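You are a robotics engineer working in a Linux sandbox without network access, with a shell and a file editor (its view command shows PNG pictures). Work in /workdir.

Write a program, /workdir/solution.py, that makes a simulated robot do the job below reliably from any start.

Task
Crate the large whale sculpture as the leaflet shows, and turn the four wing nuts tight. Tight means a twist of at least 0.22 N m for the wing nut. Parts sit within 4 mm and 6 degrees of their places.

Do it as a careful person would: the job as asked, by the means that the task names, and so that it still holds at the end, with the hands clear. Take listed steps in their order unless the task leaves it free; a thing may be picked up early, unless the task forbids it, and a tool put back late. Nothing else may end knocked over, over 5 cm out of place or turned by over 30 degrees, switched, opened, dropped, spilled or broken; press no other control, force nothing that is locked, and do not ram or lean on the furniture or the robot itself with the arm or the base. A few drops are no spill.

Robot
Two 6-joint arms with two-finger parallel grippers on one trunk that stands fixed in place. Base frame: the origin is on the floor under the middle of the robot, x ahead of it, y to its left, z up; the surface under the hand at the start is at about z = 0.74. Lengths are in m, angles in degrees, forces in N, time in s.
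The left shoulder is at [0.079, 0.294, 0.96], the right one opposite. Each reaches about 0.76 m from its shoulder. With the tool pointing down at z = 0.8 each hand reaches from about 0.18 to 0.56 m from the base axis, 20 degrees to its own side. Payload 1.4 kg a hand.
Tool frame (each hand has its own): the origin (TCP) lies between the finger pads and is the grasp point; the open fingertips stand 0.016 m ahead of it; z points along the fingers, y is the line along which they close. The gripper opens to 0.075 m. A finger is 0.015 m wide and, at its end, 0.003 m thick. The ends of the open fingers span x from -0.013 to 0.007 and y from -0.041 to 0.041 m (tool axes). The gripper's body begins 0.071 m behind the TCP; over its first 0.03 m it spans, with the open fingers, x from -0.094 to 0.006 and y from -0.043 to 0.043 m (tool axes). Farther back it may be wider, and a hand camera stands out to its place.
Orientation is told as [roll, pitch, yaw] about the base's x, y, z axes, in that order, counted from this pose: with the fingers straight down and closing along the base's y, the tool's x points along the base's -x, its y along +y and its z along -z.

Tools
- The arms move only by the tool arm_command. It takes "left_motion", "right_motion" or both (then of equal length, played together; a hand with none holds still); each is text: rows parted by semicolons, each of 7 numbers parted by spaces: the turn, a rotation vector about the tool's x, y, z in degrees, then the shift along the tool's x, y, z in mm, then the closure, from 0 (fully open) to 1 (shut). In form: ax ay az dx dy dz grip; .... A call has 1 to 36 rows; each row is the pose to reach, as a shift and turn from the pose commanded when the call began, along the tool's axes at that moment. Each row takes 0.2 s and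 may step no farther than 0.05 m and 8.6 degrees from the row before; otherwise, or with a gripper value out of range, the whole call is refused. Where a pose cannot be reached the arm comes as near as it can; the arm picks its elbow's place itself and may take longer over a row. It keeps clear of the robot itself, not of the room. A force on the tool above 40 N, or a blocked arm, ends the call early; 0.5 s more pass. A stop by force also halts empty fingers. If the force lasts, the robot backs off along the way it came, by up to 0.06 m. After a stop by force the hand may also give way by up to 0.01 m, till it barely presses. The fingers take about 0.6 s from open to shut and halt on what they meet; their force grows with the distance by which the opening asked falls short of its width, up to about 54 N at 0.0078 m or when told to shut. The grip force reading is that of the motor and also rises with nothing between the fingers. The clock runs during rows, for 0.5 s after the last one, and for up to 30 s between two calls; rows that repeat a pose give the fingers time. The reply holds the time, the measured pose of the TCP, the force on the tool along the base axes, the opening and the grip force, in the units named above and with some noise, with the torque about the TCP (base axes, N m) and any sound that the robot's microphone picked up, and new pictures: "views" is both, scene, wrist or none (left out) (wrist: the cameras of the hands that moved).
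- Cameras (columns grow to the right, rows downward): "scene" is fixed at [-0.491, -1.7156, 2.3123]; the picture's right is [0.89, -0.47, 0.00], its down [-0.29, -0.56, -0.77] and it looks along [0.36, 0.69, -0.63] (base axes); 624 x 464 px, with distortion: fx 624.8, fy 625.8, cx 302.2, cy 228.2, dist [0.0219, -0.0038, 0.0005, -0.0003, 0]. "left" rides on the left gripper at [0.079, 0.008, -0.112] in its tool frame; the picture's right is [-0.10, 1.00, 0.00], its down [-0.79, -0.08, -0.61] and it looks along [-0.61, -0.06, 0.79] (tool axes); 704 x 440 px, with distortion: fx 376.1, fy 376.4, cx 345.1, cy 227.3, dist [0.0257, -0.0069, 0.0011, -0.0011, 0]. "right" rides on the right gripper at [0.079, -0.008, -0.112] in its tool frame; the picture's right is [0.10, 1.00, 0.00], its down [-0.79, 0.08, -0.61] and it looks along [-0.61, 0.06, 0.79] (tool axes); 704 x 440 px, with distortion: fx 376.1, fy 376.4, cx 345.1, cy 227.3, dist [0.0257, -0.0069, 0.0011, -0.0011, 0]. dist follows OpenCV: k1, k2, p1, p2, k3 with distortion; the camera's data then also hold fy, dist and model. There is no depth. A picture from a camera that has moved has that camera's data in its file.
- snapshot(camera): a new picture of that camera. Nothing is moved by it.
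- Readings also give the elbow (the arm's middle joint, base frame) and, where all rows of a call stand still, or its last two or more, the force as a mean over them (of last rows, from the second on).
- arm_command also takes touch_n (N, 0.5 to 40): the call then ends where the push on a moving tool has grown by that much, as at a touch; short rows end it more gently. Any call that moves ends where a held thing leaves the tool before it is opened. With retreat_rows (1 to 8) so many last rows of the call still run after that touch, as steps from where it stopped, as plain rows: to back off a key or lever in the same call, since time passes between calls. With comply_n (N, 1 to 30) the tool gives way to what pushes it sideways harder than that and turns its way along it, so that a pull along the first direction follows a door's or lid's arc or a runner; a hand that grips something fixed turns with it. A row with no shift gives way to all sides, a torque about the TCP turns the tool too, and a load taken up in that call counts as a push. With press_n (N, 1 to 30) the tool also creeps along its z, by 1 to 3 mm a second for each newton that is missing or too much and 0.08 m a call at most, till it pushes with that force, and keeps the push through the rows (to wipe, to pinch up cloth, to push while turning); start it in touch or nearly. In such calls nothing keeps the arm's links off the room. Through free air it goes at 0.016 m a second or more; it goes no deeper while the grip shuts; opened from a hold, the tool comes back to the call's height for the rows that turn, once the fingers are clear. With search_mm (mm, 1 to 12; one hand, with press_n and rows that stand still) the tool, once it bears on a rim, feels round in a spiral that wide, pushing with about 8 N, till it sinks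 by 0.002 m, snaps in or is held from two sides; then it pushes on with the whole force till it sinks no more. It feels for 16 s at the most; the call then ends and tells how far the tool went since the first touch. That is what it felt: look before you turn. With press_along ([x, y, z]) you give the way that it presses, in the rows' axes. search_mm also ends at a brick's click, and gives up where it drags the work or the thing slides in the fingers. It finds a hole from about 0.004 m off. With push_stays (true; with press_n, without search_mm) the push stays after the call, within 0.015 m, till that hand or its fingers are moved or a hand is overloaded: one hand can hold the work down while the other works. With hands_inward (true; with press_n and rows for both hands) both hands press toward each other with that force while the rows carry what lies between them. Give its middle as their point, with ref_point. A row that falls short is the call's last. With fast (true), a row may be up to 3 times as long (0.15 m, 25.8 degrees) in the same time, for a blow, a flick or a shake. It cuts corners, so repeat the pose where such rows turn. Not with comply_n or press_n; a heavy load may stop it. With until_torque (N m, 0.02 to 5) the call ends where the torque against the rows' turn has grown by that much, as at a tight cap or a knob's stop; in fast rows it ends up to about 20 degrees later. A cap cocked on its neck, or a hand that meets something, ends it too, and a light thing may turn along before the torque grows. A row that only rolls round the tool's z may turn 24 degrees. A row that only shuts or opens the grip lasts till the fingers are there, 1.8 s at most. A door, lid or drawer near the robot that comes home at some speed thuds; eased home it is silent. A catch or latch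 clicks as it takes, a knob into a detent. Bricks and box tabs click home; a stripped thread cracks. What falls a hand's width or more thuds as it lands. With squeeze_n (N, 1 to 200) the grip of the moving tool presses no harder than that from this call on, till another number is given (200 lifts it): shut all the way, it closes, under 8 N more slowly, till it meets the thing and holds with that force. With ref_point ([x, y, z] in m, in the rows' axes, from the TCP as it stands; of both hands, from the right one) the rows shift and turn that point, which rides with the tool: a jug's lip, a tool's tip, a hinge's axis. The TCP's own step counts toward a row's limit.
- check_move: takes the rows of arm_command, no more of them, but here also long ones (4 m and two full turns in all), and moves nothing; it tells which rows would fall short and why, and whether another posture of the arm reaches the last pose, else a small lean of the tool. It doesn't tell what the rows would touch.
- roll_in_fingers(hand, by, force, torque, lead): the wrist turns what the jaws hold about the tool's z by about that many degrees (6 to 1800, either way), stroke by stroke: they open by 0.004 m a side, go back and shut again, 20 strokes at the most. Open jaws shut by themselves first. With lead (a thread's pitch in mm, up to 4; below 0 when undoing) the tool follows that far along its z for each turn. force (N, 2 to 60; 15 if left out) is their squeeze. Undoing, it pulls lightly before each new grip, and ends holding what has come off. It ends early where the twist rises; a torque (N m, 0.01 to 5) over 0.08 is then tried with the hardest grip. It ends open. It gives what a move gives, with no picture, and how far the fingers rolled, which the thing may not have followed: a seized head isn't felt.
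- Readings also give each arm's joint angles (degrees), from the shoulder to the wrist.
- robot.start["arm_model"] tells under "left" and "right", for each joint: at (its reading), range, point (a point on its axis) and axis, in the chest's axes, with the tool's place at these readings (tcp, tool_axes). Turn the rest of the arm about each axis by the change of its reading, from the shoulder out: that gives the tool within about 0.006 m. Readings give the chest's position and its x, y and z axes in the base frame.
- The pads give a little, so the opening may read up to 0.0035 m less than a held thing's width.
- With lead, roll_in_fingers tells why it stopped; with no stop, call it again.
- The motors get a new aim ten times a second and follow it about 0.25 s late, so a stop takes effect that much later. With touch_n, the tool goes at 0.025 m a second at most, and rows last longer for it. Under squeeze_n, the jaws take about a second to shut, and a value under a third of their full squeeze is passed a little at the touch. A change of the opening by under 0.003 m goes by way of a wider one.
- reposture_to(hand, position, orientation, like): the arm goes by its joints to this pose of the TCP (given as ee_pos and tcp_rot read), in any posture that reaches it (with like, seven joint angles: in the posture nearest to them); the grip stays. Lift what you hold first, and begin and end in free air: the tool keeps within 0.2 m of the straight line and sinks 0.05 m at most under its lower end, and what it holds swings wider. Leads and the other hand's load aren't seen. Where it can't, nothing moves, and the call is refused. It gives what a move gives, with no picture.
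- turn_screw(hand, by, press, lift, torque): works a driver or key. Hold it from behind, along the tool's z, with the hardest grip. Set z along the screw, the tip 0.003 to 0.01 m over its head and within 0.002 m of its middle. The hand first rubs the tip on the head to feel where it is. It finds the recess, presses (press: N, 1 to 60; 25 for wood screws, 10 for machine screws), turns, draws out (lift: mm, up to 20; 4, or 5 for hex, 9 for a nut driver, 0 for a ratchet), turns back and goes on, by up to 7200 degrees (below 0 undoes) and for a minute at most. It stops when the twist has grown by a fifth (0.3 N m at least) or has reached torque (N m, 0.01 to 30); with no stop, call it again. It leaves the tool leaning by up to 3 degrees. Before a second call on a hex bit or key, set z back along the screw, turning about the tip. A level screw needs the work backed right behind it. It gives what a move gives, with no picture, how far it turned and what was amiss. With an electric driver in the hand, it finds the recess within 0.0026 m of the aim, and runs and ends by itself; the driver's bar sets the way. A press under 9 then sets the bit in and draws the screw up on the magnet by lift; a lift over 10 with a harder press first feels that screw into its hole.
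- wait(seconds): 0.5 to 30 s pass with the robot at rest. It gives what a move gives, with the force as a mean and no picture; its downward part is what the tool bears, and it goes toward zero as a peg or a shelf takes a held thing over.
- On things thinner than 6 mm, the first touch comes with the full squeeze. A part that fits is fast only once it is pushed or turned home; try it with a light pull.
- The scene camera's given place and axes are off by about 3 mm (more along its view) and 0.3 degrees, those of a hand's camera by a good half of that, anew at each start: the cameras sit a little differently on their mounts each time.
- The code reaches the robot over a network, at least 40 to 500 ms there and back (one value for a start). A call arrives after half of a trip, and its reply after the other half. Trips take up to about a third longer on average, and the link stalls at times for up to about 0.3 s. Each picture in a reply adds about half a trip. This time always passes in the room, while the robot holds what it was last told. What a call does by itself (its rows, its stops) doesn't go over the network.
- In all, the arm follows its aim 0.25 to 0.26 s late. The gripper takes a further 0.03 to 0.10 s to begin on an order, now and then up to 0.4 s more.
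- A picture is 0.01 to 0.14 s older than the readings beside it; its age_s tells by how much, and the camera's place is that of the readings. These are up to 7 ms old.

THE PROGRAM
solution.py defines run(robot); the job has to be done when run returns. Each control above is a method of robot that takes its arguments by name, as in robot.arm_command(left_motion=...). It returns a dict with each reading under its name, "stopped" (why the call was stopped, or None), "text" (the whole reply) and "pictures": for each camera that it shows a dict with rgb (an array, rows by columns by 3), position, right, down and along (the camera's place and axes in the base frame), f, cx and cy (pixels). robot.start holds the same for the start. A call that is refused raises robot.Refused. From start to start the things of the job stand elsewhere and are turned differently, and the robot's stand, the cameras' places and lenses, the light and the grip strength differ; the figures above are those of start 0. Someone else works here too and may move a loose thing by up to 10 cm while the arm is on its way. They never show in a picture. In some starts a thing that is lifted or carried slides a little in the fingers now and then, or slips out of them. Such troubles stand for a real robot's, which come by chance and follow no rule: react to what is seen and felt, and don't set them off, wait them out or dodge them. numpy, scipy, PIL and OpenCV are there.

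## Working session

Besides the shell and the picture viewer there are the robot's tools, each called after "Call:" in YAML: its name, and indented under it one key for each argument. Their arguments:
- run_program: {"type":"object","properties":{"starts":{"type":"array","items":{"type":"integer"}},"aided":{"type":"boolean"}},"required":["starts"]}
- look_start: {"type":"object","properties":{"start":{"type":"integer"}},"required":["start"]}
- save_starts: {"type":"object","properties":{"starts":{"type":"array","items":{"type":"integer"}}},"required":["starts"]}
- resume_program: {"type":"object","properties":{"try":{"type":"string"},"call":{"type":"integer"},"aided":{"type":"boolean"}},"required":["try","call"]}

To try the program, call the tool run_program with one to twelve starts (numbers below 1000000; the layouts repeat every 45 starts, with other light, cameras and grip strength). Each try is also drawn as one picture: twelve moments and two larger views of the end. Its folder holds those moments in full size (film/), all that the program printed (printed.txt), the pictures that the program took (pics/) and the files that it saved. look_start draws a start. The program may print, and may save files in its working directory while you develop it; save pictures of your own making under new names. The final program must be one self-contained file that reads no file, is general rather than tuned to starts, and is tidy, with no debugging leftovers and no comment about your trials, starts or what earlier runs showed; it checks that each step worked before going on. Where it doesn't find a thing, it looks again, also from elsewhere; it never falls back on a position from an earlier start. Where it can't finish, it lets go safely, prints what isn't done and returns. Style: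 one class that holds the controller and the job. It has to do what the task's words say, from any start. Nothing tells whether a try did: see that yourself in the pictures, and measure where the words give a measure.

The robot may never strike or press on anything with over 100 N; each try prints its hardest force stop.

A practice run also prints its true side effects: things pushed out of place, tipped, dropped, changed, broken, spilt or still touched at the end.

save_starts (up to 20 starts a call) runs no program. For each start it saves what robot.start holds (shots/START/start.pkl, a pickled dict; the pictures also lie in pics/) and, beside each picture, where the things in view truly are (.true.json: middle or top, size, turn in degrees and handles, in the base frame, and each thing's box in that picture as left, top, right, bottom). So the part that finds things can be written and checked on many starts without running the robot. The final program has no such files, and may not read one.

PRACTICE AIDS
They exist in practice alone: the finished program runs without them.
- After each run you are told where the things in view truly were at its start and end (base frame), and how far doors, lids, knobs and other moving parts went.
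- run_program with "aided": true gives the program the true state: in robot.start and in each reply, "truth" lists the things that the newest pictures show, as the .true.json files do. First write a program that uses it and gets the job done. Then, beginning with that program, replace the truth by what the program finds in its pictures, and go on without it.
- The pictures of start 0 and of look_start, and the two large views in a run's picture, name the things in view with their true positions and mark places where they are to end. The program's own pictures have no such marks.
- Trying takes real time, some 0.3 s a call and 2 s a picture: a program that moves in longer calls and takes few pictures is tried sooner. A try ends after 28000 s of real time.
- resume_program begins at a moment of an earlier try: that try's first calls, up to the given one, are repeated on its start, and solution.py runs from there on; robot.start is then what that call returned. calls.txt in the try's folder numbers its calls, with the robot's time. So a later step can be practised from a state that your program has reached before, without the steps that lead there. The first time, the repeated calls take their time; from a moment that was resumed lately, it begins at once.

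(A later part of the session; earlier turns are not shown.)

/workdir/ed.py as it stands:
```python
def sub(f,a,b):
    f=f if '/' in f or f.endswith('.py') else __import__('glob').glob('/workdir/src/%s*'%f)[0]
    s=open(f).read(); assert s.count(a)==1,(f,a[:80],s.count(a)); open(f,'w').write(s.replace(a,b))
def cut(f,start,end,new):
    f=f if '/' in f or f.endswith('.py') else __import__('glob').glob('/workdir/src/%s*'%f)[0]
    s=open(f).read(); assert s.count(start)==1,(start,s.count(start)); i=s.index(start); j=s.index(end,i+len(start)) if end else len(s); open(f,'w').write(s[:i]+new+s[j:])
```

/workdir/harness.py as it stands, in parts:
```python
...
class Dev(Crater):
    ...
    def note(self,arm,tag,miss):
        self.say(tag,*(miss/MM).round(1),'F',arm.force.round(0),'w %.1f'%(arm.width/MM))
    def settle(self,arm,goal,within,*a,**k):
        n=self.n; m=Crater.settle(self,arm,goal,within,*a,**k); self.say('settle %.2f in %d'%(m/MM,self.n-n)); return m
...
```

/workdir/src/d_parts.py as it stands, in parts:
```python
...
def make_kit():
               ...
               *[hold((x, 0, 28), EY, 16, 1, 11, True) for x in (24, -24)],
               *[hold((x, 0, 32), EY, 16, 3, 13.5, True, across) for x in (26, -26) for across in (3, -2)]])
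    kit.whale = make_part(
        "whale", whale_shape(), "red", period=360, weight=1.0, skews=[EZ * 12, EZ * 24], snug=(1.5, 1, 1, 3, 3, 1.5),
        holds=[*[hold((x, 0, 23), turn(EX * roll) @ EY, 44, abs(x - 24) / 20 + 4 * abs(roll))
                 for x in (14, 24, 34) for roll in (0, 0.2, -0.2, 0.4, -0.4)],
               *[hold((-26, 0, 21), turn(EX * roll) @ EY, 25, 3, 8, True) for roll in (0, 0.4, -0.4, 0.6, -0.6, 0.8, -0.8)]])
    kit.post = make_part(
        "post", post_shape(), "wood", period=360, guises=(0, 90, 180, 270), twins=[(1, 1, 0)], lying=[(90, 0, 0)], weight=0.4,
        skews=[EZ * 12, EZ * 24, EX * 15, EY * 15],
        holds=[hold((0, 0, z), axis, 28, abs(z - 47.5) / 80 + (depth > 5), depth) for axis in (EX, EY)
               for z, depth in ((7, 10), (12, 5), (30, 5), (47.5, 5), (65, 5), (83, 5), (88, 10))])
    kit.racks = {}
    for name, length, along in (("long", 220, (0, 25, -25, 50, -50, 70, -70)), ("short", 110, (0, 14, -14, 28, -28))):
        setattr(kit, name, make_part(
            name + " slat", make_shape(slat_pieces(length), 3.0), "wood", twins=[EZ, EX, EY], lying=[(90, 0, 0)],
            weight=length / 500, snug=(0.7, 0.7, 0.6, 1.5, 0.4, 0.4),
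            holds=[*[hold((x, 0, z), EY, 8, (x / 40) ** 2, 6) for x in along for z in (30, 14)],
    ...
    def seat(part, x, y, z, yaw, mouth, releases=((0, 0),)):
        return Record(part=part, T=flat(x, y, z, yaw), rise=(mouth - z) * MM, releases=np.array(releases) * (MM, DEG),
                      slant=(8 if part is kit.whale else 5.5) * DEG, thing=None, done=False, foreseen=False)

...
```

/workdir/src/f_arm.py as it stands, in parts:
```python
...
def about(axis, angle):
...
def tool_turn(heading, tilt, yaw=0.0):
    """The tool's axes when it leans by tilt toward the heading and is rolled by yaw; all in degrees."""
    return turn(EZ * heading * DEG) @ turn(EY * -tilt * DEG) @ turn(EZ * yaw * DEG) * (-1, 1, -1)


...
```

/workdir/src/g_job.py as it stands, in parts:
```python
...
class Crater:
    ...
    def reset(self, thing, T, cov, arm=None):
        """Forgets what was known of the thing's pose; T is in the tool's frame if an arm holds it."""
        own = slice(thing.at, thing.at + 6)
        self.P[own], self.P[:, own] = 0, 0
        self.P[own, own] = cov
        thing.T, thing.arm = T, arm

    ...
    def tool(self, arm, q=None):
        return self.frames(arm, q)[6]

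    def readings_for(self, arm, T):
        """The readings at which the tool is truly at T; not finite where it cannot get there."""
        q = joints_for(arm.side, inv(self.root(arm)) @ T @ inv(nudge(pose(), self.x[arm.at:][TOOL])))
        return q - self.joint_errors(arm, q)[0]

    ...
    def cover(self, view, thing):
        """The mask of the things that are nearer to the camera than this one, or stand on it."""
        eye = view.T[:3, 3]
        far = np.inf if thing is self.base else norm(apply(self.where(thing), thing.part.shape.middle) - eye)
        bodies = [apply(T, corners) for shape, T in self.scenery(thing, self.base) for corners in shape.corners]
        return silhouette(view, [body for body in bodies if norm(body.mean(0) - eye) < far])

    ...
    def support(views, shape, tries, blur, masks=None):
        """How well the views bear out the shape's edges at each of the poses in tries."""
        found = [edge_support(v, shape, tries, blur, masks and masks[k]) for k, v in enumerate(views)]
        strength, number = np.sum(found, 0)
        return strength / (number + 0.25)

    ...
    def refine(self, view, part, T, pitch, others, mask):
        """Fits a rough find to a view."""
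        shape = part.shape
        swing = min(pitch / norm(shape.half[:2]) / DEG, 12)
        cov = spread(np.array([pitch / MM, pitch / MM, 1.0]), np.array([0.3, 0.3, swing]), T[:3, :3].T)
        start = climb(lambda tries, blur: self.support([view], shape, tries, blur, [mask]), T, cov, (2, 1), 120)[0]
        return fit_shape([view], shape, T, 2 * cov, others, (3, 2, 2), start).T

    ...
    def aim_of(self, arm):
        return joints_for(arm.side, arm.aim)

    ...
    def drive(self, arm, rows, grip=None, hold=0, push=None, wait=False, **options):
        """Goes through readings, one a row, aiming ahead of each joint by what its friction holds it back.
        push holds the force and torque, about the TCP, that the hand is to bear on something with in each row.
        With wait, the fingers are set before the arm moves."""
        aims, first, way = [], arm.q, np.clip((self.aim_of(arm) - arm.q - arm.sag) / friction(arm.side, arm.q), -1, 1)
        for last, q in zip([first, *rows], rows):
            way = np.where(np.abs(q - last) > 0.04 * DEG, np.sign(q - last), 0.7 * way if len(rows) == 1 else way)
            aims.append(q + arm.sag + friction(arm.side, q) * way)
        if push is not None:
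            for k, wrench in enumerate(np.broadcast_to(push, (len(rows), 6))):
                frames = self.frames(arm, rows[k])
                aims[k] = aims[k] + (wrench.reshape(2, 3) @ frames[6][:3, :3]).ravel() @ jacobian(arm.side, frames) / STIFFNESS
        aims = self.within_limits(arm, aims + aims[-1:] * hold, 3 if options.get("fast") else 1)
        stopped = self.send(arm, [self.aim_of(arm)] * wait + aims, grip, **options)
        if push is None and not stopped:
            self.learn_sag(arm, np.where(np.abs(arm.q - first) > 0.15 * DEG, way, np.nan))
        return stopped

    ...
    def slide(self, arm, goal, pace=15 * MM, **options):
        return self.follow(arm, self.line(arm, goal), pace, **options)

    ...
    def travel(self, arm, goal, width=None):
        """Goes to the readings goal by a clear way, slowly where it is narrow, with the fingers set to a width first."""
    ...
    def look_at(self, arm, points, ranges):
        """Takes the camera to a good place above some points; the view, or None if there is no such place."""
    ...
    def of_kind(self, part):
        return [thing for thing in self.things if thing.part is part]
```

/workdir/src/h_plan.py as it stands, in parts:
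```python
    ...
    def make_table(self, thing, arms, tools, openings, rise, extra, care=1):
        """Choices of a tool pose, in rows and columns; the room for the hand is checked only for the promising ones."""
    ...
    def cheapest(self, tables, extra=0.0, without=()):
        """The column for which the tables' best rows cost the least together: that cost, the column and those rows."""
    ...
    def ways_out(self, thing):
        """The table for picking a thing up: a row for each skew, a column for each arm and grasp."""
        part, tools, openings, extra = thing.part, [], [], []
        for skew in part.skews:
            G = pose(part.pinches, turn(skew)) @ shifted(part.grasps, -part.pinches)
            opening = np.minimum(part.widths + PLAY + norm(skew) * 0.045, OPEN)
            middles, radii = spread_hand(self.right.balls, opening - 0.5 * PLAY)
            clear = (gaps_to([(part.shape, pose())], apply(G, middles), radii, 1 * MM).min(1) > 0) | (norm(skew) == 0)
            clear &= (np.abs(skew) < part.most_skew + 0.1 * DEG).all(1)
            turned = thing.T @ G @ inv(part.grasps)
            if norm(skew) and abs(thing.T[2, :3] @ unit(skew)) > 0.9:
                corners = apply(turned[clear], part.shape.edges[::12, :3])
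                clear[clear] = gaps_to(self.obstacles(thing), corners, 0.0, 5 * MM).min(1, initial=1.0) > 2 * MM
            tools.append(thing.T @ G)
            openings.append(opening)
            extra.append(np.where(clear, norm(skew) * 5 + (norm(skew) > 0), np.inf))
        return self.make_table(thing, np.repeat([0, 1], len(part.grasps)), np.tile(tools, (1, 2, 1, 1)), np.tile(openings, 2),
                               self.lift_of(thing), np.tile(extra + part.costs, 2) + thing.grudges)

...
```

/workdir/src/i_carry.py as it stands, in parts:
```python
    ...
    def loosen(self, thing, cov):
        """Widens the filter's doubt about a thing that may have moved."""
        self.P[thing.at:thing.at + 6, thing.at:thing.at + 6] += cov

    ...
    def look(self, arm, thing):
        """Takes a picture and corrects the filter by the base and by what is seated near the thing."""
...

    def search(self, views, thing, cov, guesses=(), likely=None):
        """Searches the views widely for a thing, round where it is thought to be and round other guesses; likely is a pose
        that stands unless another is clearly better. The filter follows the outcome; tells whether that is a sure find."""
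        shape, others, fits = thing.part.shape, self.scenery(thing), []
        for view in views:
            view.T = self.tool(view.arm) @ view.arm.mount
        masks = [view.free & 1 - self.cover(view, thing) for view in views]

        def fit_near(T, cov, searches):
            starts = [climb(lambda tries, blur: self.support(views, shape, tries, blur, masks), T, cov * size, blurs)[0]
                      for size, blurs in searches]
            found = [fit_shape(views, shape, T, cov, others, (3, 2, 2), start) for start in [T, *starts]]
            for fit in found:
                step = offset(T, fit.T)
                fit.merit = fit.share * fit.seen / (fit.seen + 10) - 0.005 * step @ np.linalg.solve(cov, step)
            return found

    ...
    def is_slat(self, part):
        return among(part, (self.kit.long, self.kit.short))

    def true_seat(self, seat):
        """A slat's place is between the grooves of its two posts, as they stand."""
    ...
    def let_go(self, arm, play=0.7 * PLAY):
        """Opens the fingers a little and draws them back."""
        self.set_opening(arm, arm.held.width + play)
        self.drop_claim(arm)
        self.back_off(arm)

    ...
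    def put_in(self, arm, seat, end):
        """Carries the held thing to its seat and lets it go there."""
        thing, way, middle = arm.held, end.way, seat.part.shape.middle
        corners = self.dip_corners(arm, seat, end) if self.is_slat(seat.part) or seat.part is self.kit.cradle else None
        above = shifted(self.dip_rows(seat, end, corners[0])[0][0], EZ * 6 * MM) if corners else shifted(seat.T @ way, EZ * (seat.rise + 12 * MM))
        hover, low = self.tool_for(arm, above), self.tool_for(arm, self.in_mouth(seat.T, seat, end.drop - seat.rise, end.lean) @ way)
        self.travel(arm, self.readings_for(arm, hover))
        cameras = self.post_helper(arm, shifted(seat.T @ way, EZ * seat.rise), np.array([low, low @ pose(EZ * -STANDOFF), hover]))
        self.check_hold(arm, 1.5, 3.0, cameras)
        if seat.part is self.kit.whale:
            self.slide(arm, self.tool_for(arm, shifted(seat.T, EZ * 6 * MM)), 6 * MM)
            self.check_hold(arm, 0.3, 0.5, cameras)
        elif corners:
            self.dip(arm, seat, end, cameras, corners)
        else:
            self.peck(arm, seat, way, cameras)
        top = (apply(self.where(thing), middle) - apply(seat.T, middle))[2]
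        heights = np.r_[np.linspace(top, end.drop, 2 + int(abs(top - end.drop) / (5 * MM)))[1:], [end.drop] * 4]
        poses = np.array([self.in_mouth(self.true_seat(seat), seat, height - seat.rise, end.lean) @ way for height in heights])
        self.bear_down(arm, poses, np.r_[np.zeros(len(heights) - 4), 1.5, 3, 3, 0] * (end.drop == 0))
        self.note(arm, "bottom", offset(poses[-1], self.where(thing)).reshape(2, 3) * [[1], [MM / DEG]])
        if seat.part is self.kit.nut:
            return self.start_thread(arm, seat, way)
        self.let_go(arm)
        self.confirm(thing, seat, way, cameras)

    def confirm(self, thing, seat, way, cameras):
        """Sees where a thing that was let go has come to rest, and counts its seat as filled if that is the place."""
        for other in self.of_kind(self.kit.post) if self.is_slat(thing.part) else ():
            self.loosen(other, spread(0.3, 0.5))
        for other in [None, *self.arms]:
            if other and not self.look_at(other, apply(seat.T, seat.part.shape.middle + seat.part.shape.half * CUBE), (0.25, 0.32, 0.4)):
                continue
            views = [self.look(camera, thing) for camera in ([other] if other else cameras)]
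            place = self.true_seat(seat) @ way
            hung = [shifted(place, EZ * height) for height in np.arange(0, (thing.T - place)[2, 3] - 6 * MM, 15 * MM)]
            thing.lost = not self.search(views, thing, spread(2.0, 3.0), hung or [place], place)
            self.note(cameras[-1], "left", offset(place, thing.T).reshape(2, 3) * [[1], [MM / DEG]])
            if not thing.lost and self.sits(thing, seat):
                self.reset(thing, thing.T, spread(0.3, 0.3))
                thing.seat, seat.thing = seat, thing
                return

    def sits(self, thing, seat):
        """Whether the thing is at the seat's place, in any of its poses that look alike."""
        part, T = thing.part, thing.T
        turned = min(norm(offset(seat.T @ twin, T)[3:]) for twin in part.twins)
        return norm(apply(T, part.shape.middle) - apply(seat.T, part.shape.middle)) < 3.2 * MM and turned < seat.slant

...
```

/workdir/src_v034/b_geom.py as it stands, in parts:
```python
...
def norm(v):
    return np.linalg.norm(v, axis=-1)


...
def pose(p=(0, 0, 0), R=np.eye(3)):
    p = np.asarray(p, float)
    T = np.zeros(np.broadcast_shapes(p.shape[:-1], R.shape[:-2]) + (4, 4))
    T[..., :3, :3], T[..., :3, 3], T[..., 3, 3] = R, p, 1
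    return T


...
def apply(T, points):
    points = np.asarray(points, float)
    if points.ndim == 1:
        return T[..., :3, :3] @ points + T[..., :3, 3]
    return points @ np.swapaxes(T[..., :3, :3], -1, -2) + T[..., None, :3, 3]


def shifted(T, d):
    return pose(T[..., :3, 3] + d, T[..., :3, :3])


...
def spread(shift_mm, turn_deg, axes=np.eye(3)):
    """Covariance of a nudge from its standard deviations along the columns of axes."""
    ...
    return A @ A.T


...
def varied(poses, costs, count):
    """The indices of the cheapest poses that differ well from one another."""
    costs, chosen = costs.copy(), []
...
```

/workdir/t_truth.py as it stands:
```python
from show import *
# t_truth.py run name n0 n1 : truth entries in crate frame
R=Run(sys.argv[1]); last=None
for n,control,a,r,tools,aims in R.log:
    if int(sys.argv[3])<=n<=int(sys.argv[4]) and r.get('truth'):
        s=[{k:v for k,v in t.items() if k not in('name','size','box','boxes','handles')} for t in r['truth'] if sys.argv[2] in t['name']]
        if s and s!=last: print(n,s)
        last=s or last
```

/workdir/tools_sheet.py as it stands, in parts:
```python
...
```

```bash
cd /workdir && cat src/f_arm.py | sed -n 28,173p; cat dev.py | head -20
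```

```text
def shoulder(side):
    return np.array([0.06, -0.3 * side, 0.96])


def chain(side, q):
    """The frames after each joint and the tool's, in the robot's frame; side is 1 on the right and -1 on the left."""
    steps = ((shoulder(side), 2, side), ((0.02, 0, 0), 1, 1), ((0, 0, 0.264), 1, 1), ((-0.06, 0, 0.245), 1, 1),
             ((0, 0, 0.074), 0, side), ((0, 0, 0), 1, 1))
    frames = [np.eye(4)]
    for k, (step, axis, sign) in enumerate(steps):
        joint = about(axis, sign * q[..., k])
        joint[..., :3, 3] = step
        frames.append(frames[-1] @ joint)
    return frames[1:] + [frames[-1] @ pose((0.044, 0.1663 * side, 0), np.array([[1, 0, 0], [0, 0, side], [0, -side, 0]]))]


def joint_axes(side, frames):
    """Each joint's point and direction."""
    axes = [sign * F[..., :3, axis] for F, axis, sign in zip(frames, (2, 1, 1, 1, 0, 1), (side, 1, 1, 1, side, 1))]
    return np.stack([F[..., :3, 3] for F in frames[:6]], -2), np.stack(axes, -2)


def jacobian(side, frames):
    """How the joints nudge the tool, in its own axes."""
    points, axes = joint_axes(side, frames)
    R, p = frames[6][:3, :3], frames[6][:3, 3]
    return np.vstack([(np.cross(axes, p - points) @ R).T, (axes @ R).T])


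def joints_for(side, T):
    """The joint angles that put the tool at T; the elbow is straight where T is out of reach."""
    w = apply(T, (-0.044, 0, -0.1663)) - shoulder(side)
    q1 = np.arctan2(w[..., 1], w[..., 0])
    z = (about(2, -q1) @ T)[..., :3, 2]
    q5 = np.arccos(np.clip(side * z[..., 1], -1, 1))
    pitch = wrap(np.arctan2(z[..., 0], z[..., 2]) - np.pi / 2) + np.pi / 2
    out, up = np.hypot(w[..., 0], w[..., 1]) - 0.02 - 0.074 * np.sin(pitch), w[..., 2] - 0.074 * np.cos(pitch)
    upper, fore = 0.264, np.hypot(0.06, 0.245)
    bend = np.arccos(np.clip((out ** 2 + up ** 2 - upper ** 2 - fore ** 2) / (2 * upper * fore), -1, 1))
    q2 = np.arctan2(out, up) - np.arctan2(fore * np.sin(bend), upper + fore * np.cos(bend))
    q3 = bend + np.arctan2(0.06, 0.245)
    x = (about(0, -side * q5) @ about(1, -pitch) @ about(2, -q1) @ T)[..., :3, 0]
    return np.stack([side * q1, q2, q3, pitch - q2 - q3, q5, np.arctan2(-x[..., 2], x[..., 0])], -1)


def within_range(side, q):
    """The posture within the joints' range that puts the tool nearest to where q puts it."""
    goal, weights = chain(side, q)[6], np.repeat([1 / MM, 5 / DEG], 3)
    q, held = q.copy(), np.zeros(6, bool)
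    while (beyond := np.clip(q, *LIMITS) - q).any():
        worst = np.abs(beyond).argmax()
        q[worst], held[worst] = np.clip(q, *LIMITS)[worst], True
        for _ in range(3):
            frames = chain(side, q)
            A = (jacobian(side, frames) * weights[:, None])[:, ~held]
            q[~held] += np.linalg.solve(A.T @ A + 100 * np.eye(A.shape[1]), A.T @ (offset(frames[6], goal) * weights))
    return q


def weight_torques(side, frames, load=0.0):
    """The torque on each joint from the arm's own weight and from a load in newtons."""
    points, axes = joint_axes(side, frames)
    links = (points[..., 1:4, :] + points[..., 2:5, :]) / 2
    places = [*np.moveaxis(links, -2, 0), points[..., 4, :], apply(frames[6], (-0.035, 0, -0.1)), frames[6][..., :3, 3]]
    torques = 0
    for place, newtons, last in zip(places, (12.8, 8.8, 4.4, 3.4, 7.8, load), (1, 2, 3, 4, 5, 5)):
        arm = place[..., None, :] - points
        torques = torques + newtons * (arm[..., 0] * axes[..., 1] - arm[..., 1] * axes[..., 0]) * (np.arange(6) <= last)
    return torques


def friction(side, q):
    """How far each moving joint trails its aim; the shoulder's friction grows with its load."""
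    load = abs(weight_torques(side, chain(side, q))[1])
    return np.radians([0.18, 0.12 + 0.055 * load, 0.33, 0.26, 0.22, 0.28])


def strain(q, margin=2):
    """How awkward a posture is: infinite beyond the joints' range, and growing toward its ends."""
    room = np.minimum(q - LIMITS[0], LIMITS[1] - q) / DEG
    cost = (np.maximum(1 - room / (10, 10, 18, 7, 30, 10), 0) ** 2).sum(-1)
    return np.where(room.min(-1) > margin, cost, np.inf)


def finger_bodies(width):
    """The corners of the convex pieces of the fingers and of the gripper's body, in the tool's frame."""
    pieces = ([(6.5, 16, 0, 3), (-5, 16, 0, 3), (-29, -10, 0.5, 7), (7, -10, 0.5, 7)],
              [(7, -10, 0.5, 7), (-29, -10, 0.5, 7), (-55, -36, 1.5, 17), (-55, -61, 2, 25), (8.5, -61, 2, 25), (8, -51, 2, 25)],
              [(-55, -36, 1.5, 17), (-96, -51, 2, 25), (-96, -61, 2, 25), (-55, -61, 2, 25)])
    bodies = [np.array([(x, s * (width / MM / 2 + y), z) for x, z, *faces in piece for y in faces]) * MM
              for piece in pieces for s in (1, -1)]
    return bodies + [np.array([(x, y, z) for x in (7, -97) for y in (-half, half) for z in levels]) * MM
                     for half, levels in ((43, (-71, -86)), (37, (-61, -71)))]


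def fingertip_shape():
    """The outline of the open fingers' ends as the hand's camera sees it."""
    pieces = block(rectangle(100, 90, -45), -86, -80)
    for s in (1, -1):
        line = np.array([(7, 44.6, -10), (6.5, 40.3, 16.5), (6.5, 37.5, 16), (-4.5, 37.5, 16), (-27, 37.5, -10)]) * (1, s, 1)
        pieces += [piece for a, b in zip(line, line[1:]) for piece in edge(a, b, EX, -EZ)]
    return make_shape(pieces, 1.5)


def tool_turn(heading, tilt, yaw=0.0):
    """The tool's axes when it leans by tilt toward the heading and is rolled by yaw; all in degrees."""
    return turn(EZ * heading * DEG) @ turn(EY * -tilt * DEG) @ turn(EZ * yaw * DEG) * (-1, 1, -1)


def lookouts(side):
    """Postures well above the bench from which to search it."""
    poses = [pose(shoulder(side) + (radius, 0, height), tool_turn(0, tilt, yaw)) for radius in (0.26, 0.34, 0.42, 0.5)
             for height in (0.0, 0.07, 0.14) for tilt in (-12, 4, 20, 35) for yaw in (-70, -35, 0, 35, 70)]
    postures = joints_for(side, np.array(poses))
    postures = postures[strain(postures) < 0.3]
    return np.concatenate([postures + np.eye(6)[0] * heading * DEG for heading in range(-60, 70, 14)])


def hand_balls(side):
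    """Balls that cover the hand: middle, radius and the finger (1, -1, or 0 for none) that each moves with."""
    balls = []
    for z, edge_x, thick in ((14.4, -6.5, 3.2), (9, -11.5, 4), (2, -18, 5), (-7, -26, 6.5), (-19, -38, 11), (-33, -52, 17),
                             (-48, -80, 24)):
        r = thick / 2
        for x in np.linspace(7 - r, edge_x + r, int((7 - edge_x - thick) / max(4.5, 1.4 * r)) + 2):
            balls += [(x, s * r, z, r, s) for s in (1, -1)]
    balls += [(x, y, -73, 15, 0) for x in (-4, -30, -57, -84) for y in (-32, -11, 11, 32)]
    balls += [(-46, 0, z, 34, 0) for z in (-110, -145, -180)] + [(x, -4 * side, -119, 8, 0) for x in (0, 20, 40, 58)]
    return np.array(balls + [(83, -8 * side, -118, 17, 0)]) * (MM, MM, MM, MM, 1)


def spread_hand(balls, width):
    """Middles and radii of the hand's balls at an opening."""
    return balls[:, :3] + np.multiply.outer(width, balls[:, 4:] * EY / 2), balls[:, 3]


def arm_balls(frames):
    """Middles and radii of balls that cover the upper arm, the forearm and the wrist."""
    links = ((1, [(0, 0, 160, 40), (0, 0, 210, 40)]),
             (2, [(0, 0, 0, 50), (-55, 33, 32, 47), (-55, -33, 32, 47), (-60, 0, 85, 41), (-58, 0, 140, 41), (-62, 0, 195, 43),
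                  (-58, 0, 250, 54)]),
             (4, [(0, 0, 0, 36), (-70, 0, 0, 46)]))
    middles = [apply(frames[k], np.array(balls)[:, :3] * MM) for k, balls in links]
    return np.concatenate(middles, -2), np.array([ball[3] for _, balls in links for ball in balls]) * MM
import glob,pickle,sys,time,json,os
os.environ.setdefault('OMP_NUM_THREADS','1');os.environ.setdefault('OPENBLAS_NUM_THREADS','1')
_src=''.join(open(_f).read() for _f in sorted(glob.glob('/workdir/src/*.py')))
import linecache; linecache.cache['all.py']=(len(_src),None,_src.splitlines(True),'all.py')
exec(compile(_src,'all.py','exec'))
from tools_sheet import sheet
np.set_printoptions(precision=4,suppress=True,linewidth=170)
U6=np.repeat([MM,DEG],3)
def start(i): return pickle.load(open(f'/workdir/shots/{i}/start.pkl','rb'))
def pics(run,tags=None):
    out=[]
    for k,(tag,o,cmd) in enumerate(pickle.load(open(f'/workdir/runs/{run}/log.pkl','rb'))):
        if tags is None or tag in tags:
            for c,p in o['pictures'].items(): out.append((k,tag,c,p,o))
    return out
def draw(v,items,s=1,crop=None,flip=True,rgb=None,colours=None,mask=False):
    """items: [(shape,T)]"""
    im=np.clip(v.smooth,0,255).astype(np.uint8) if rgb is None else rgb
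    im=np.ascontiguousarray(im[...,::-1])
    if mask: im[v.free==0]=im[v.free==0]//2+np.array([60,0,0],np.uint8)
```

```bash
cd /workdir && grep -v "settle" runs/034_start49/trace.txt | sed -n '/MOVE long/,$p' | tail -52 | cut -c1-170; python t_truth.py 034_start49 "long slat" 225 260 | tail -3 | cut -c1-900
```

```text
[283 606]   search long slat True [  0.99  -5.49 -33.92  -5.73  -0.78   0.05]
[283 606] left [-0.   0.1 44.3] [ 0.2 -0.6  0.2] F [-0.  1. -1.] w 16.0
[287 618]   track left base ok share 0.93 seen 144 sur 3 [ 0.34  0.95  0.35  0.15 -0.06 -0.11]
[287 618]   track left post ok share 0.86 seen 203 sur 1 [-0.11 -0.17 -0.25  0.25  0.05  0.62]
[287 618]   track left post ok share 0.83 seen 111 sur 12 [-0.6  -1.02 -0.04  0.27  0.09 -0.64]
[287 618] search ['0.20/189', '0.34/198'] F [-1.  1.  0.] w 0.0
[287 618]   search long slat False [0. 0. 0. 0. 0. 0.]
[287 618] left [ 0.6 -0.  44.3] [ 0.2 -0.5  0.2] F [ 1. -1.  0.] w 16.0
[291 628]   track right base ok share 0.80 seen 164 sur 3 [-1.65 -1.45  0.21 -0.14  0.13 -0.05]
[291 628]   track right post ok share 0.89 seen 140 sur 2 [-0.23  0.11 -0.53  0.02 -0.29 -0.24]
[291 628]   track right post ok share 0.93 seen 163 sur 1 [ 0.22 -0.16  0.13 -0.1  -0.1   0.03]
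[291 628] search ['0.46/191', '0.46/191'] F [-2. -2. -0.] w 0.0
[291 628]   search long slat False [0. 0. 0. 0. 0. 0.]
[291 628] left [ 0.2 -0.1 44.3] [ 0.2 -0.5  0.1] F [-2. -2. -0.] w 0.0
[293 634]   track right base ok share 0.87 seen 227 sur 2 [-1.13  0.36  0.43  0.    0.14 -0.06]
[295 636]   track right base ok share 0.87 seen 222 sur 5 [-0.12  1.11  0.11  0.12  0.03  0.05]
[295 636] detect long slat 0.8s
[295 636] detect long slat 0.9s
[295 636] detect long slat 0.9s
[295 636] detect long slat 1.0s
[297 643]   track right base ok share 0.96 seen 262 sur 2 [ 1.26  0.01  0.07  0.05 -0.14 -0.04]
[299 645]   track right base ok share 0.96 seen 272 sur 2 [ 0.03 -0.4   0.01 -0.07 -0.02 -0.05]
[301 650]   track right base ok share 0.78 seen 145 sur 2 [-0.78 -0.63  0.05 -0.07  0.03  0.1 ]
[303 652]   track right base ok share 0.77 seen 148 sur 1 [-0.08  0.31  0.02  0.03 -0.    0.02]
[303 652] detect long slat 2.1s
[303 652] detect long slat 2.4s
[303 652] detect long slat 2.1s
[303 652] detect long slat 2.7s
[305 666]   track right base ok share 0.94 seen 288 sur 2 [ 0.22 -0.66 -0.07 -0.1  -0.03 -0.21]
[307 670]   track right base ok share 0.80 seen 158 sur 2 [-0.28 -0.86 -0.38 -0.1   0.08 -0.15]
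[310 679]   track left base ok share 0.91 seen 183 sur 2 [-0.22 -0.21  0.05 -0.01 -0.16 -0.22]
[312 684]   track left base ok share 0.91 seen 166 sur 4 [-0.65 -1.45  1.08 -0.28  0.09 -0.18]
[312 684] detect long slat 2.3s
[312 684] detect long slat 3.5s
[312 684] detect long slat 0.6s
[312 684] detect long slat 4.8s
[314 700]   track left base ok share 0.98 seen 244 sur 2 [ 0.28  1.45 -0.57  0.08  0.08  0.18]
[316 702]   track left base ok share 0.97 seen 262 sur 0 [ 0.39 -0.31  0.36 -0.04 -0.06 -0.01]
[319 707]   track left base ok share 0.94 seen 210 sur 1 [-0.45 -0.07  0.01 -0.03  0.03 -0.1 ]
[324 717] detect long slat 3.4s
[324 717] detect long slat 4.5s
[324 717] detect long slat 1.3s
[324 717] detect long slat 6.1s
[326 737]   track right base ok share 0.88 seen 343 sur 3 [-1.75 -1.01 -0.61 -0.12  0.18  0.02]
[328 741]   track right base ok share 0.92 seen 233 sur 2 [ 0.48 -0.41 -0.04 -0.12 -0.15  0.03]
[330 745]   track right base ok share 0.97 seen 278 sur 0 [ 0.48 -0.13 -0.04  0.01 -0.05 -0.06]
[330 745] detect long slat 3.6s
[330 745] detect long slat 5.3s
[330 745] detect long slat 1.6s
[330 745] detect long slat 7.2s
[330 745] TROUBLE LookupError('a long slat cannot be found') advance
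[331 767] end cpu 123 wall 864
251 [{'centre': [0.445, -0.064, 0.859], 'yaw': -90.0, 'tilt': 1, 'foot_top_z': [0.835, 0.882]}, {'centre': [0.454, 0.194, 0.768], 'yaw': -2.0, 'tilt': 0, 'foot_top_z': [0.746, 0.79]}, {'centre': [0.453, 0.16, 0.768], 'yaw': -2.0, 'tilt': 0, 'foot_top_z': [0.746, 0.79]}, {'centre': [0.451, 0.126, 0.768], 'yaw': -2.0, 'tilt': 0, 'foot_top_z': [0.746, 0.79]}]
254 [{'centre': [0.446, -0.062, 0.788], 'yaw': -89.0, 'tilt': 1, 'foot_top_z': [0.766, 0.811]}, {'centre': [0.454, 0.194, 0.768], 'yaw': -2.0, 'tilt': 0, 'foot_top_z': [0.746, 0.79]}, {'centre': [0.453, 0.16, 0.768], 'yaw': -2.0, 'tilt': 0, 'foot_top_z': [0.746, 0.79]}, {'centre': [0.451, 0.126, 0.768], 'yaw': -2.0, 'tilt': 0, 'foot_top_z': [0.746, 0.79]}]
255 [{'centre': [0.446, -0.062, 0.788], 'yaw': -89.0, 'tilt': 0, 'foot_top_z': [0.766, 0.81]}, {'centre': [0.454, 0.194, 0.768], 'yaw': -2.0, 'tilt': 0, 'foot_top_z': [0.746, 0.79]}, {'centre': [0.453, 0.16, 0.768], 'yaw': -2.0, 'tilt': 0, 'foot_top_z': [0.746, 0.79]}, {'centre': [0.451, 0.126, 0.768], 'yaw': -2.0, 'tilt': 0, 'foot_top_z': [0.746, 0.79]}]
```

```bash
cd /workdir && python t_truth.py 034_start49 "long slat" 275 292 | cut -c1-200; grep -v "settle\|  track" runs/034_start49/trace.txt | sed -n '/MOVE long/,$p' | sed -n 10,32p | cut -c1-170; python show.py 034_start49 283,287,291 3 0.8 | tail -1; grep -h "MOVE.*v[3-9][0-9]" runs/0[23]*/trace.txt | wc -l;  grep "MOVE long.*v[3-9][0-9]" runs/0[23]*/trace.txt | cut -c1-150
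```

```text
275 [{'centre': [0.446, -0.062, 0.788], 'yaw': -89.0, 'tilt': 0, 'foot_top_z': [0.766, 0.81]}, {'centre': [0.454, 0.194, 0.768], 'yaw': -2.0, 'tilt': 0, 'foot_top_z': [0.746, 0.79]}, {'centre': [0.453
276 [{'centre': [0.446, -0.062, 0.788], 'yaw': -89.0, 'tilt': 0, 'foot_top_z': [0.766, 0.81]}, {'centre': [0.454, 0.194, 0.768], 'yaw': -2.0, 'tilt': 0, 'foot_top_z': [0.746, 0.79]}, {'centre': [0.453
278 [{'centre': [0.445, -0.062, 0.788], 'yaw': -90.0, 'tilt': 0, 'foot_top_z': [0.766, 0.81]}, {'centre': [0.454, 0.194, 0.768], 'yaw': -2.0, 'tilt': 0, 'foot_top_z': [0.746, 0.79]}, {'centre': [0.453
279 [{'centre': [0.445, -0.062, 0.788], 'yaw': -90.0, 'tilt': 0, 'foot_top_z': [0.766, 0.81]}, {'centre': [0.454, 0.194, 0.768], 'yaw': -2.0, 'tilt': 0, 'foot_top_z': [0.746, 0.79]}, {'centre': [0.453
280 [{'centre': [0.445, -0.062, 0.788], 'yaw': -90.0, 'tilt': 0, 'foot_top_z': [0.766, 0.81]}, {'centre': [0.454, 0.194, 0.768], 'yaw': -2.0, 'tilt': 0, 'foot_top_z': [0.746, 0.79]}, {'centre': [0.453
281 [{'centre': [0.445, -0.062, 0.788], 'yaw': -90.0, 'tilt': 0, 'foot_top_z': [0.766, 0.81]}, {'centre': [0.454, 0.194, 0.768], 'yaw': -2.0, 'tilt': 0, 'foot_top_z': [0.746, 0.79]}, {'centre': [0.453
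[266 561] grip w 6.9
[273 585] felt [-2.6 -1.  -3.3] [-2.6 -2.7 -6.5] F [-4. -0.  2.] w 6.9
[274 586] dip (1, 1) [-1.6 -0.4 -0.2] [ -1.9  -1.1 -10.9] F [-4. -0.  3.] w 6.9
[278 599] felt [  0.1  -1.1 -11. ] [  0.1  -1.7 -11.3] F [-4. -0.  0.] w 6.9
[279 600] dip (-1, 1) [  0.9  -0.7 -11.7] [  0.9  -0.5 -11.4] F [-4. -0.  0.] w 6.9
[280 602] bottom [-0.9  0.6  0.3] [0.4 0.2 0.1] F [-1. -0.  0.] w 6.9
[283 606] search ['0.84/27', '0.86/52'] F [-0.  1. -1.] w 16.0
[283 606]   search long slat True [  0.99  -5.49 -33.92  -5.73  -0.78   0.05]
[283 606] left [-0.   0.1 44.3] [ 0.2 -0.6  0.2] F [-0.  1. -1.] w 16.0
[287 618] search ['0.20/189', '0.34/198'] F [-1.  1.  0.] w 0.0
[287 618]   search long slat False [0. 0. 0. 0. 0. 0.]
[287 618] left [ 0.6 -0.  44.3] [ 0.2 -0.5  0.2] F [ 1. -1.  0.] w 16.0
[291 628] search ['0.46/191', '0.46/191'] F [-2. -2. -0.] w 0.0
[291 628]   search long slat False [0. 0. 0. 0. 0. 0.]
[291 628] left [ 0.2 -0.1 44.3] [ 0.2 -0.5  0.1] F [-2. -2. -0.] w 0.0
[295 636] detect long slat 0.8s
[295 636] detect long slat 0.9s
[295 636] detect long slat 0.9s
[295 636] detect long slat 1.0s
[303 652] detect long slat 2.1s
[303 652] detect long slat 2.4s
[303 652] detect long slat 2.1s
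[303 652] detect long slat 2.7s
6
runs/034_start49/trace.txt:[258 539] MOVE long slat (-58.1 189.4 -21.0|-0.1 0.3 177.8) r54/54v78L:8.0 pinch [ 0.  0. 30.] to (63.0 0.0 0.0|0.0 0.0 90.
```

View /workdir/tmp/a.png

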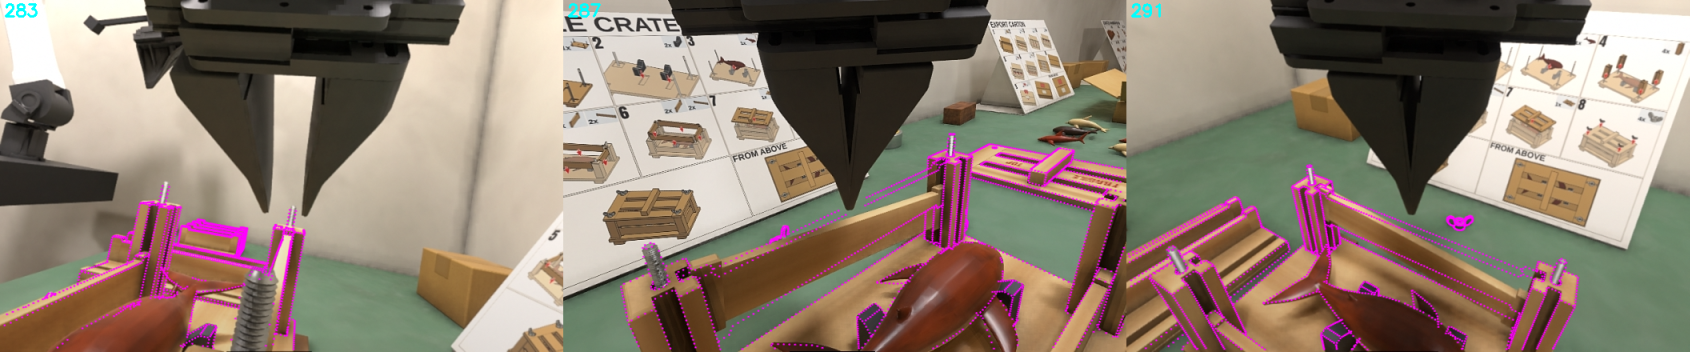

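```bash
cd /workdir && cat > e3.py <<'E'
from ed import *
sub('g_','[self.aim_of(arm)] * wait + aims','[self.aim_of(arm)] * bool(wait) + aims')
sub('i_','''        self.let_go(arm)
        self.confirm(thing, seat, way, cameras)
''','''        self.let_go(arm)
        self.confirm(thing, seat, cameras)
        for _ in range(5):
            if self.is_stuck(thing, seat):
                self.confirm(thing, seat, [self.tamp(thing, seat)])
''')
cut('i_','    def confirm(','    def sits(','''    def confirm(self, thing, seat, cameras):
        """Sees where a thing that was let go has come to rest, and counts its seat as filled if that is the place."""
        shape, slat = thing.part.shape, self.is_slat(thing.part)
        heights = np.arange(0, apply(thing.T, shape.middle)[2] - apply(seat.T, shape.middle)[2] + 5 * MM, 2.5 * MM)
        pitches = pose(shape.middle) @ about(1, np.arange(-8, 9) * DEG if slat else np.zeros(1)) @ pose(-shape.middle)
        for other in self.of_kind(self.kit.post) if slat else ():
            self.loosen(other, spread(0.3, 0.5))
        for other in [None, *self.arms]:
            if other and not self.look_at(other, apply(seat.T, shape.middle + shape.half * CUBE), (0.25, 0.32, 0.4)):
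                continue
            views = [self.look(camera, thing) for camera in ([other] if other else cameras)]
            place = self.true_seat(seat)
            hung = shifted(place @ pitches, np.outer(np.r_[0, heights], EZ)[:, None]).reshape(-1, 4, 4)
            hung = hung[varied(hung, -self.support(views, shape, hung, 2, self.masks_for(views, thing)), 3)]
            thing.lost = not self.search(views, thing, spread(2.0, 3.0), hung, place)
            self.note(cameras[-1], "left", np.array([apply(thing.T, shape.middle) - apply(place, shape.middle), thing.T[2, :3] * MM / DEG]))
            if not thing.lost and self.sits(thing, seat):
                self.reset(thing, thing.T, spread(0.3, 0.3))
                thing.seat, seat.thing = seat, thing
                return
            if other and self.is_stuck(thing, seat):
                return

    def is_stuck(self, thing, seat):
        """Whether the thing is a slat that is in the grooves of its seat, but not down."""
        astray = apply(inv(seat.T) @ thing.T, thing.part.shape.middle)[:2]
        return self.is_slat(thing.part) and not thing.lost and not thing.seat and norm(astray) < 6 * MM and abs(thing.T[2, 1]) < 0.2

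    def tamp(self, thing, seat):
        """Presses with shut fingertips on the higher end of a stuck slat; gives the arm that did it."""
        shape = thing.part.shape
        points = apply(thing.T, shape.middle + (shape.half - (30 * MM, shape.half[1], 4.5 * MM)) * CUBE)
        top = points[points[:, 2].argmax()]
        depth = np.clip(top[2] - seat.T[2, 3] - 39.5 * MM, 0, 25 * MM)
        turns = np.array([tool_turn(heading, tilt, yaw) for heading in range(-90, 91, 15) for tilt in range(5, 46, 10)
                          for yaw in range(-120, 121, 30)])
        tips = apply(pose(R=turns), np.array([(x, y, 16) for x in (6.5, -5) for y in (3, -3)]) * MM)
        weights = np.exp(-tips[..., 2:] / (1.5 * MM))
        tools = pose(top - EZ * depth - (tips * weights).sum(1) / weights.sum(1), turns)
        table = self.make_table(thing, np.repeat([0, 1], len(tools)), np.tile(tools, (1, 2, 1, 1)), PLAY, depth + 14 * MM, 0.0, 4)
        cost, column, _ = self.cheapest([table])
        if not np.isfinite(cost):
            raise RuntimeError("no hand can press the stuck slat down")
        arm, goal = self.arms[column // len(tools)], table.tools[0, column]
        above = shifted(goal, EZ * (depth + 14 * MM))
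        self.travel(arm, self.readings_for(arm, above), 0.0)
        self.look(arm, thing)
        self.settle(arm, above, 1 * MM, tries=2)
        poses = shifted(goal, np.outer(np.r_[np.linspace(depth + 10 * MM, 0, 8), 0, 0, 0], EZ))
        self.drive(arm, self.readings_for(arm, poses), push=np.outer(np.r_[np.zeros(8), 2, 4, 4], np.r_[-EZ, 0, 0, 0]))
        self.note(arm, "tamp", np.array([top, (self.tool(arm) - goal)[:3, 3]]))
        self.slide(arm, above)
        return arm

''')
sub('i_','''        for view in views:
            view.T = self.tool(view.arm) @ view.arm.mount
        masks = [view.free & 1 - self.cover(view, thing) for view in views]

''','''        masks = self.masks_for(views, thing)

''')
sub('i_','''    def search(self, views''','''    def masks_for(self, views, thing):
        """Brings the views' places up to date, and gives the part of each in which the thing may show."""
        for view in views:
            view.T = self.tool(view.arm) @ view.arm.mount
        return [view.free & 1 - self.cover(view, thing) for view in views]

    def search(self, views''')
# lying posts
sub('d_','''twins=[(1, 1, 0)], lying=[(90, 0, 0)], weight=0.4,
        skews=[EZ * 12, EZ * 24, EX * 15, EY * 15],''','''twins=[(1, 1, 0)], weight=0.4,
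        lying=[(90, 0, 0), (-90, 0, 0)], skews=[EZ * 12, EZ * 24, *[axis * angle for axis in (EX, EY) for angle in (15, 33, 48)]],''')
sub('h_','''        for skew in part.skews:
''','''        for skew in [skew for skew in part.skews if norm((thing.T[:3, :3] @ skew)[:2]) < 31 * DEG]:
''')
sub('g_','''        cov = spread(np.array([pitch / MM, pitch / MM, 1.0]), np.array([0.3, 0.3, swing]), T[:3, :3].T)
''','''        rise, tilt = (1.0, 0.3) if T[2, 2] > 0.9 else (4.0, 4.0)
        cov = spread(np.array([pitch / MM, pitch / MM, rise]), np.array([tilt, tilt, swing]), T[:3, :3].T)
''')
E
python e3.py && cat show.py | head -40 && cat t_why3.py
```

```text
from dev import *
import harness as H
class Run:
    def __init__(s,name,kit=None):
        s.dir='/workdir/runs/'+name; s.kit=kit or make_kit(); s.log,s.shots=H.loads(open(s.dir+'/log.pkl','rb').read(),s.kit)
    def view(s,sh):
        if isinstance(sh,int): sh=[x for x in s.shots if x['n']==sh][0]
        N=[e[0] for e in s.log if 'views' in e[2]]; F=sorted(glob.glob(s.dir+'/pics/*.png'),key=lambda f:int(f.split('/')[-1].split('_')[0]))[-len(N):]
        f=F[N.index(sh['n'])][:-4]; assert f.endswith(sh['arm'])
        p=json.load(open(f+'.json')); p=p.get('camera',p)
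        p['rgb']=cv2.imread(f+'.png')[...,::-1]; p.setdefault('f',p.get('fx'))
        v=make_view(p); v.T=sh['T']; v.free=cv2.imdecode(sh['free'],0); v.sh=sh; v.rgb=p['rgb']; v.items=[(pt.shape,T) for pt,T in sh['things']]; v.arm=Record(mat=None)
        return v
    def state(s,name='end'):
        f=sorted(glob.glob(s.dir+'/ck_%s_*.pkl'%name))[-1] if not name.endswith('.pkl') else s.dir+'/'+name
        J=Crater.__new__(Crater); vars(J).update(H.loads(open(f,'rb').read(),s.kit)); J.kit=s.kit; J.room=room_shape(); J.stand=stand_shape(); J.ghosts=[]
        for arm in J.arms: arm.balls=hand_balls(arm.side)
        J.floor=TABLE*MM
        for t in J.things: t.grudges=np.zeros(2*len(t.part.grasps))
        return J
fmt=H.fmt
if __name__=='__main__':
    # show.py run n1,n2,.. [cols] [scale] [crop x0,y0,x1,y1] [raw]
    R=Run(sys.argv[1]); a=sys.argv[2]
    ns=[x['n'] for x in R.shots if int(a.split('-')[0])<=x['n']<=int(a.split('-')[1])] if '-' in a else [int(x) for x in a.split(',')]
    cols=int(sys.argv[3]) if len(sys.argv)>3 else 3; sc=float(sys.argv[4]) if len(sys.argv)>4 else 0.7
    crop=[int(x) for x in sys.argv[5].split(',')] if len(sys.argv)>5 and ',' in sys.argv[5] else None
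    ims=[]
    for n in ns:
        v=R.view(n); ims.append(draw(v,[] if 'raw' in sys.argv else v.items,max(sc,1),crop,rgb=v.rgb,mask='mask' in sys.argv))
    sheet(ims,'/workdir/tmp/a.png',cols,min(sc,1),ns)
from show import *
def fresh(J):
    for arm in J.arms: arm.lookouts=lookouts(arm.side)
    return J
def why(J,tab,a,n=8):
    arm=J.arms[a]; own=tab.arms==a; T=tab.tools[own]; rise=tab.rise[own]; op=tab.openings[own]; C=tab.costs[own]
    poses=np.array([T,shifted(T,np.outer(rise,EZ)),T@pose(EZ*-STANDOFF)]); q=J.readings_for(arm,poses)
    room=np.minimum(q-LIMITS[0],LIMITS[1]-q)/DEG; worst=room.min((0,2)); worst[T[:,2,2]>0.1]=-999
    ok=np.flatnonzero(worst>2); print(arm.name,'feasible',len(ok),'of',len(T))
    if not len(ok): return
    G=np.array([J.clearance(arm,q[:,ok],op[ok],sc,beside=PARKED).min(0)/MM for sc in ([],[(J.base.part.shape,pose())],J.obstacles(tab.thing,J.base))])
    idx=np.argwhere(own)
    for j in np.argsort(-G.min(0))[:n]:
        k=ok[j]; r,c=idx[k]; g=c%len(tab.thing.part.grasps)
        print('  tilt %.0f row %d pinch'%(H.tilt(T[k]),r),tab.thing.part.pinches[g]/MM,'w %.0f'%(tab.thing.part.widths[g]/MM),'z',T[k][:3,2],'y',T[k][:3,1],'room %.0f j%d'%(worst[k],room[:,k].min(0).argmin()+1),'gaps none/base/rest',G[:,j].round(0),'cost %.1f'%C[k])
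if __name__=='__main__':
    R=Run('034_start60'); J=R.state(); nut=[t for t in J.of_kind(J.kit.nut) if not t.seat][0]; print(fmt(nut.T),apply(inv(J.root(J.right)),nut.T[:3,3]))
    for a in (0,1): why(J,J.ways_out(nut),a)
    R=Run('034_start45'); J=R.state(); 
    for p in [t for t in J.of_kind(J.kit.post) if not t.seat]:
        print(fmt(p.T),apply(inv(J.root(J.right)),p.T[:3,3]))
        for a in (0,1): why(J,J.ways_out(p),a,5)
```

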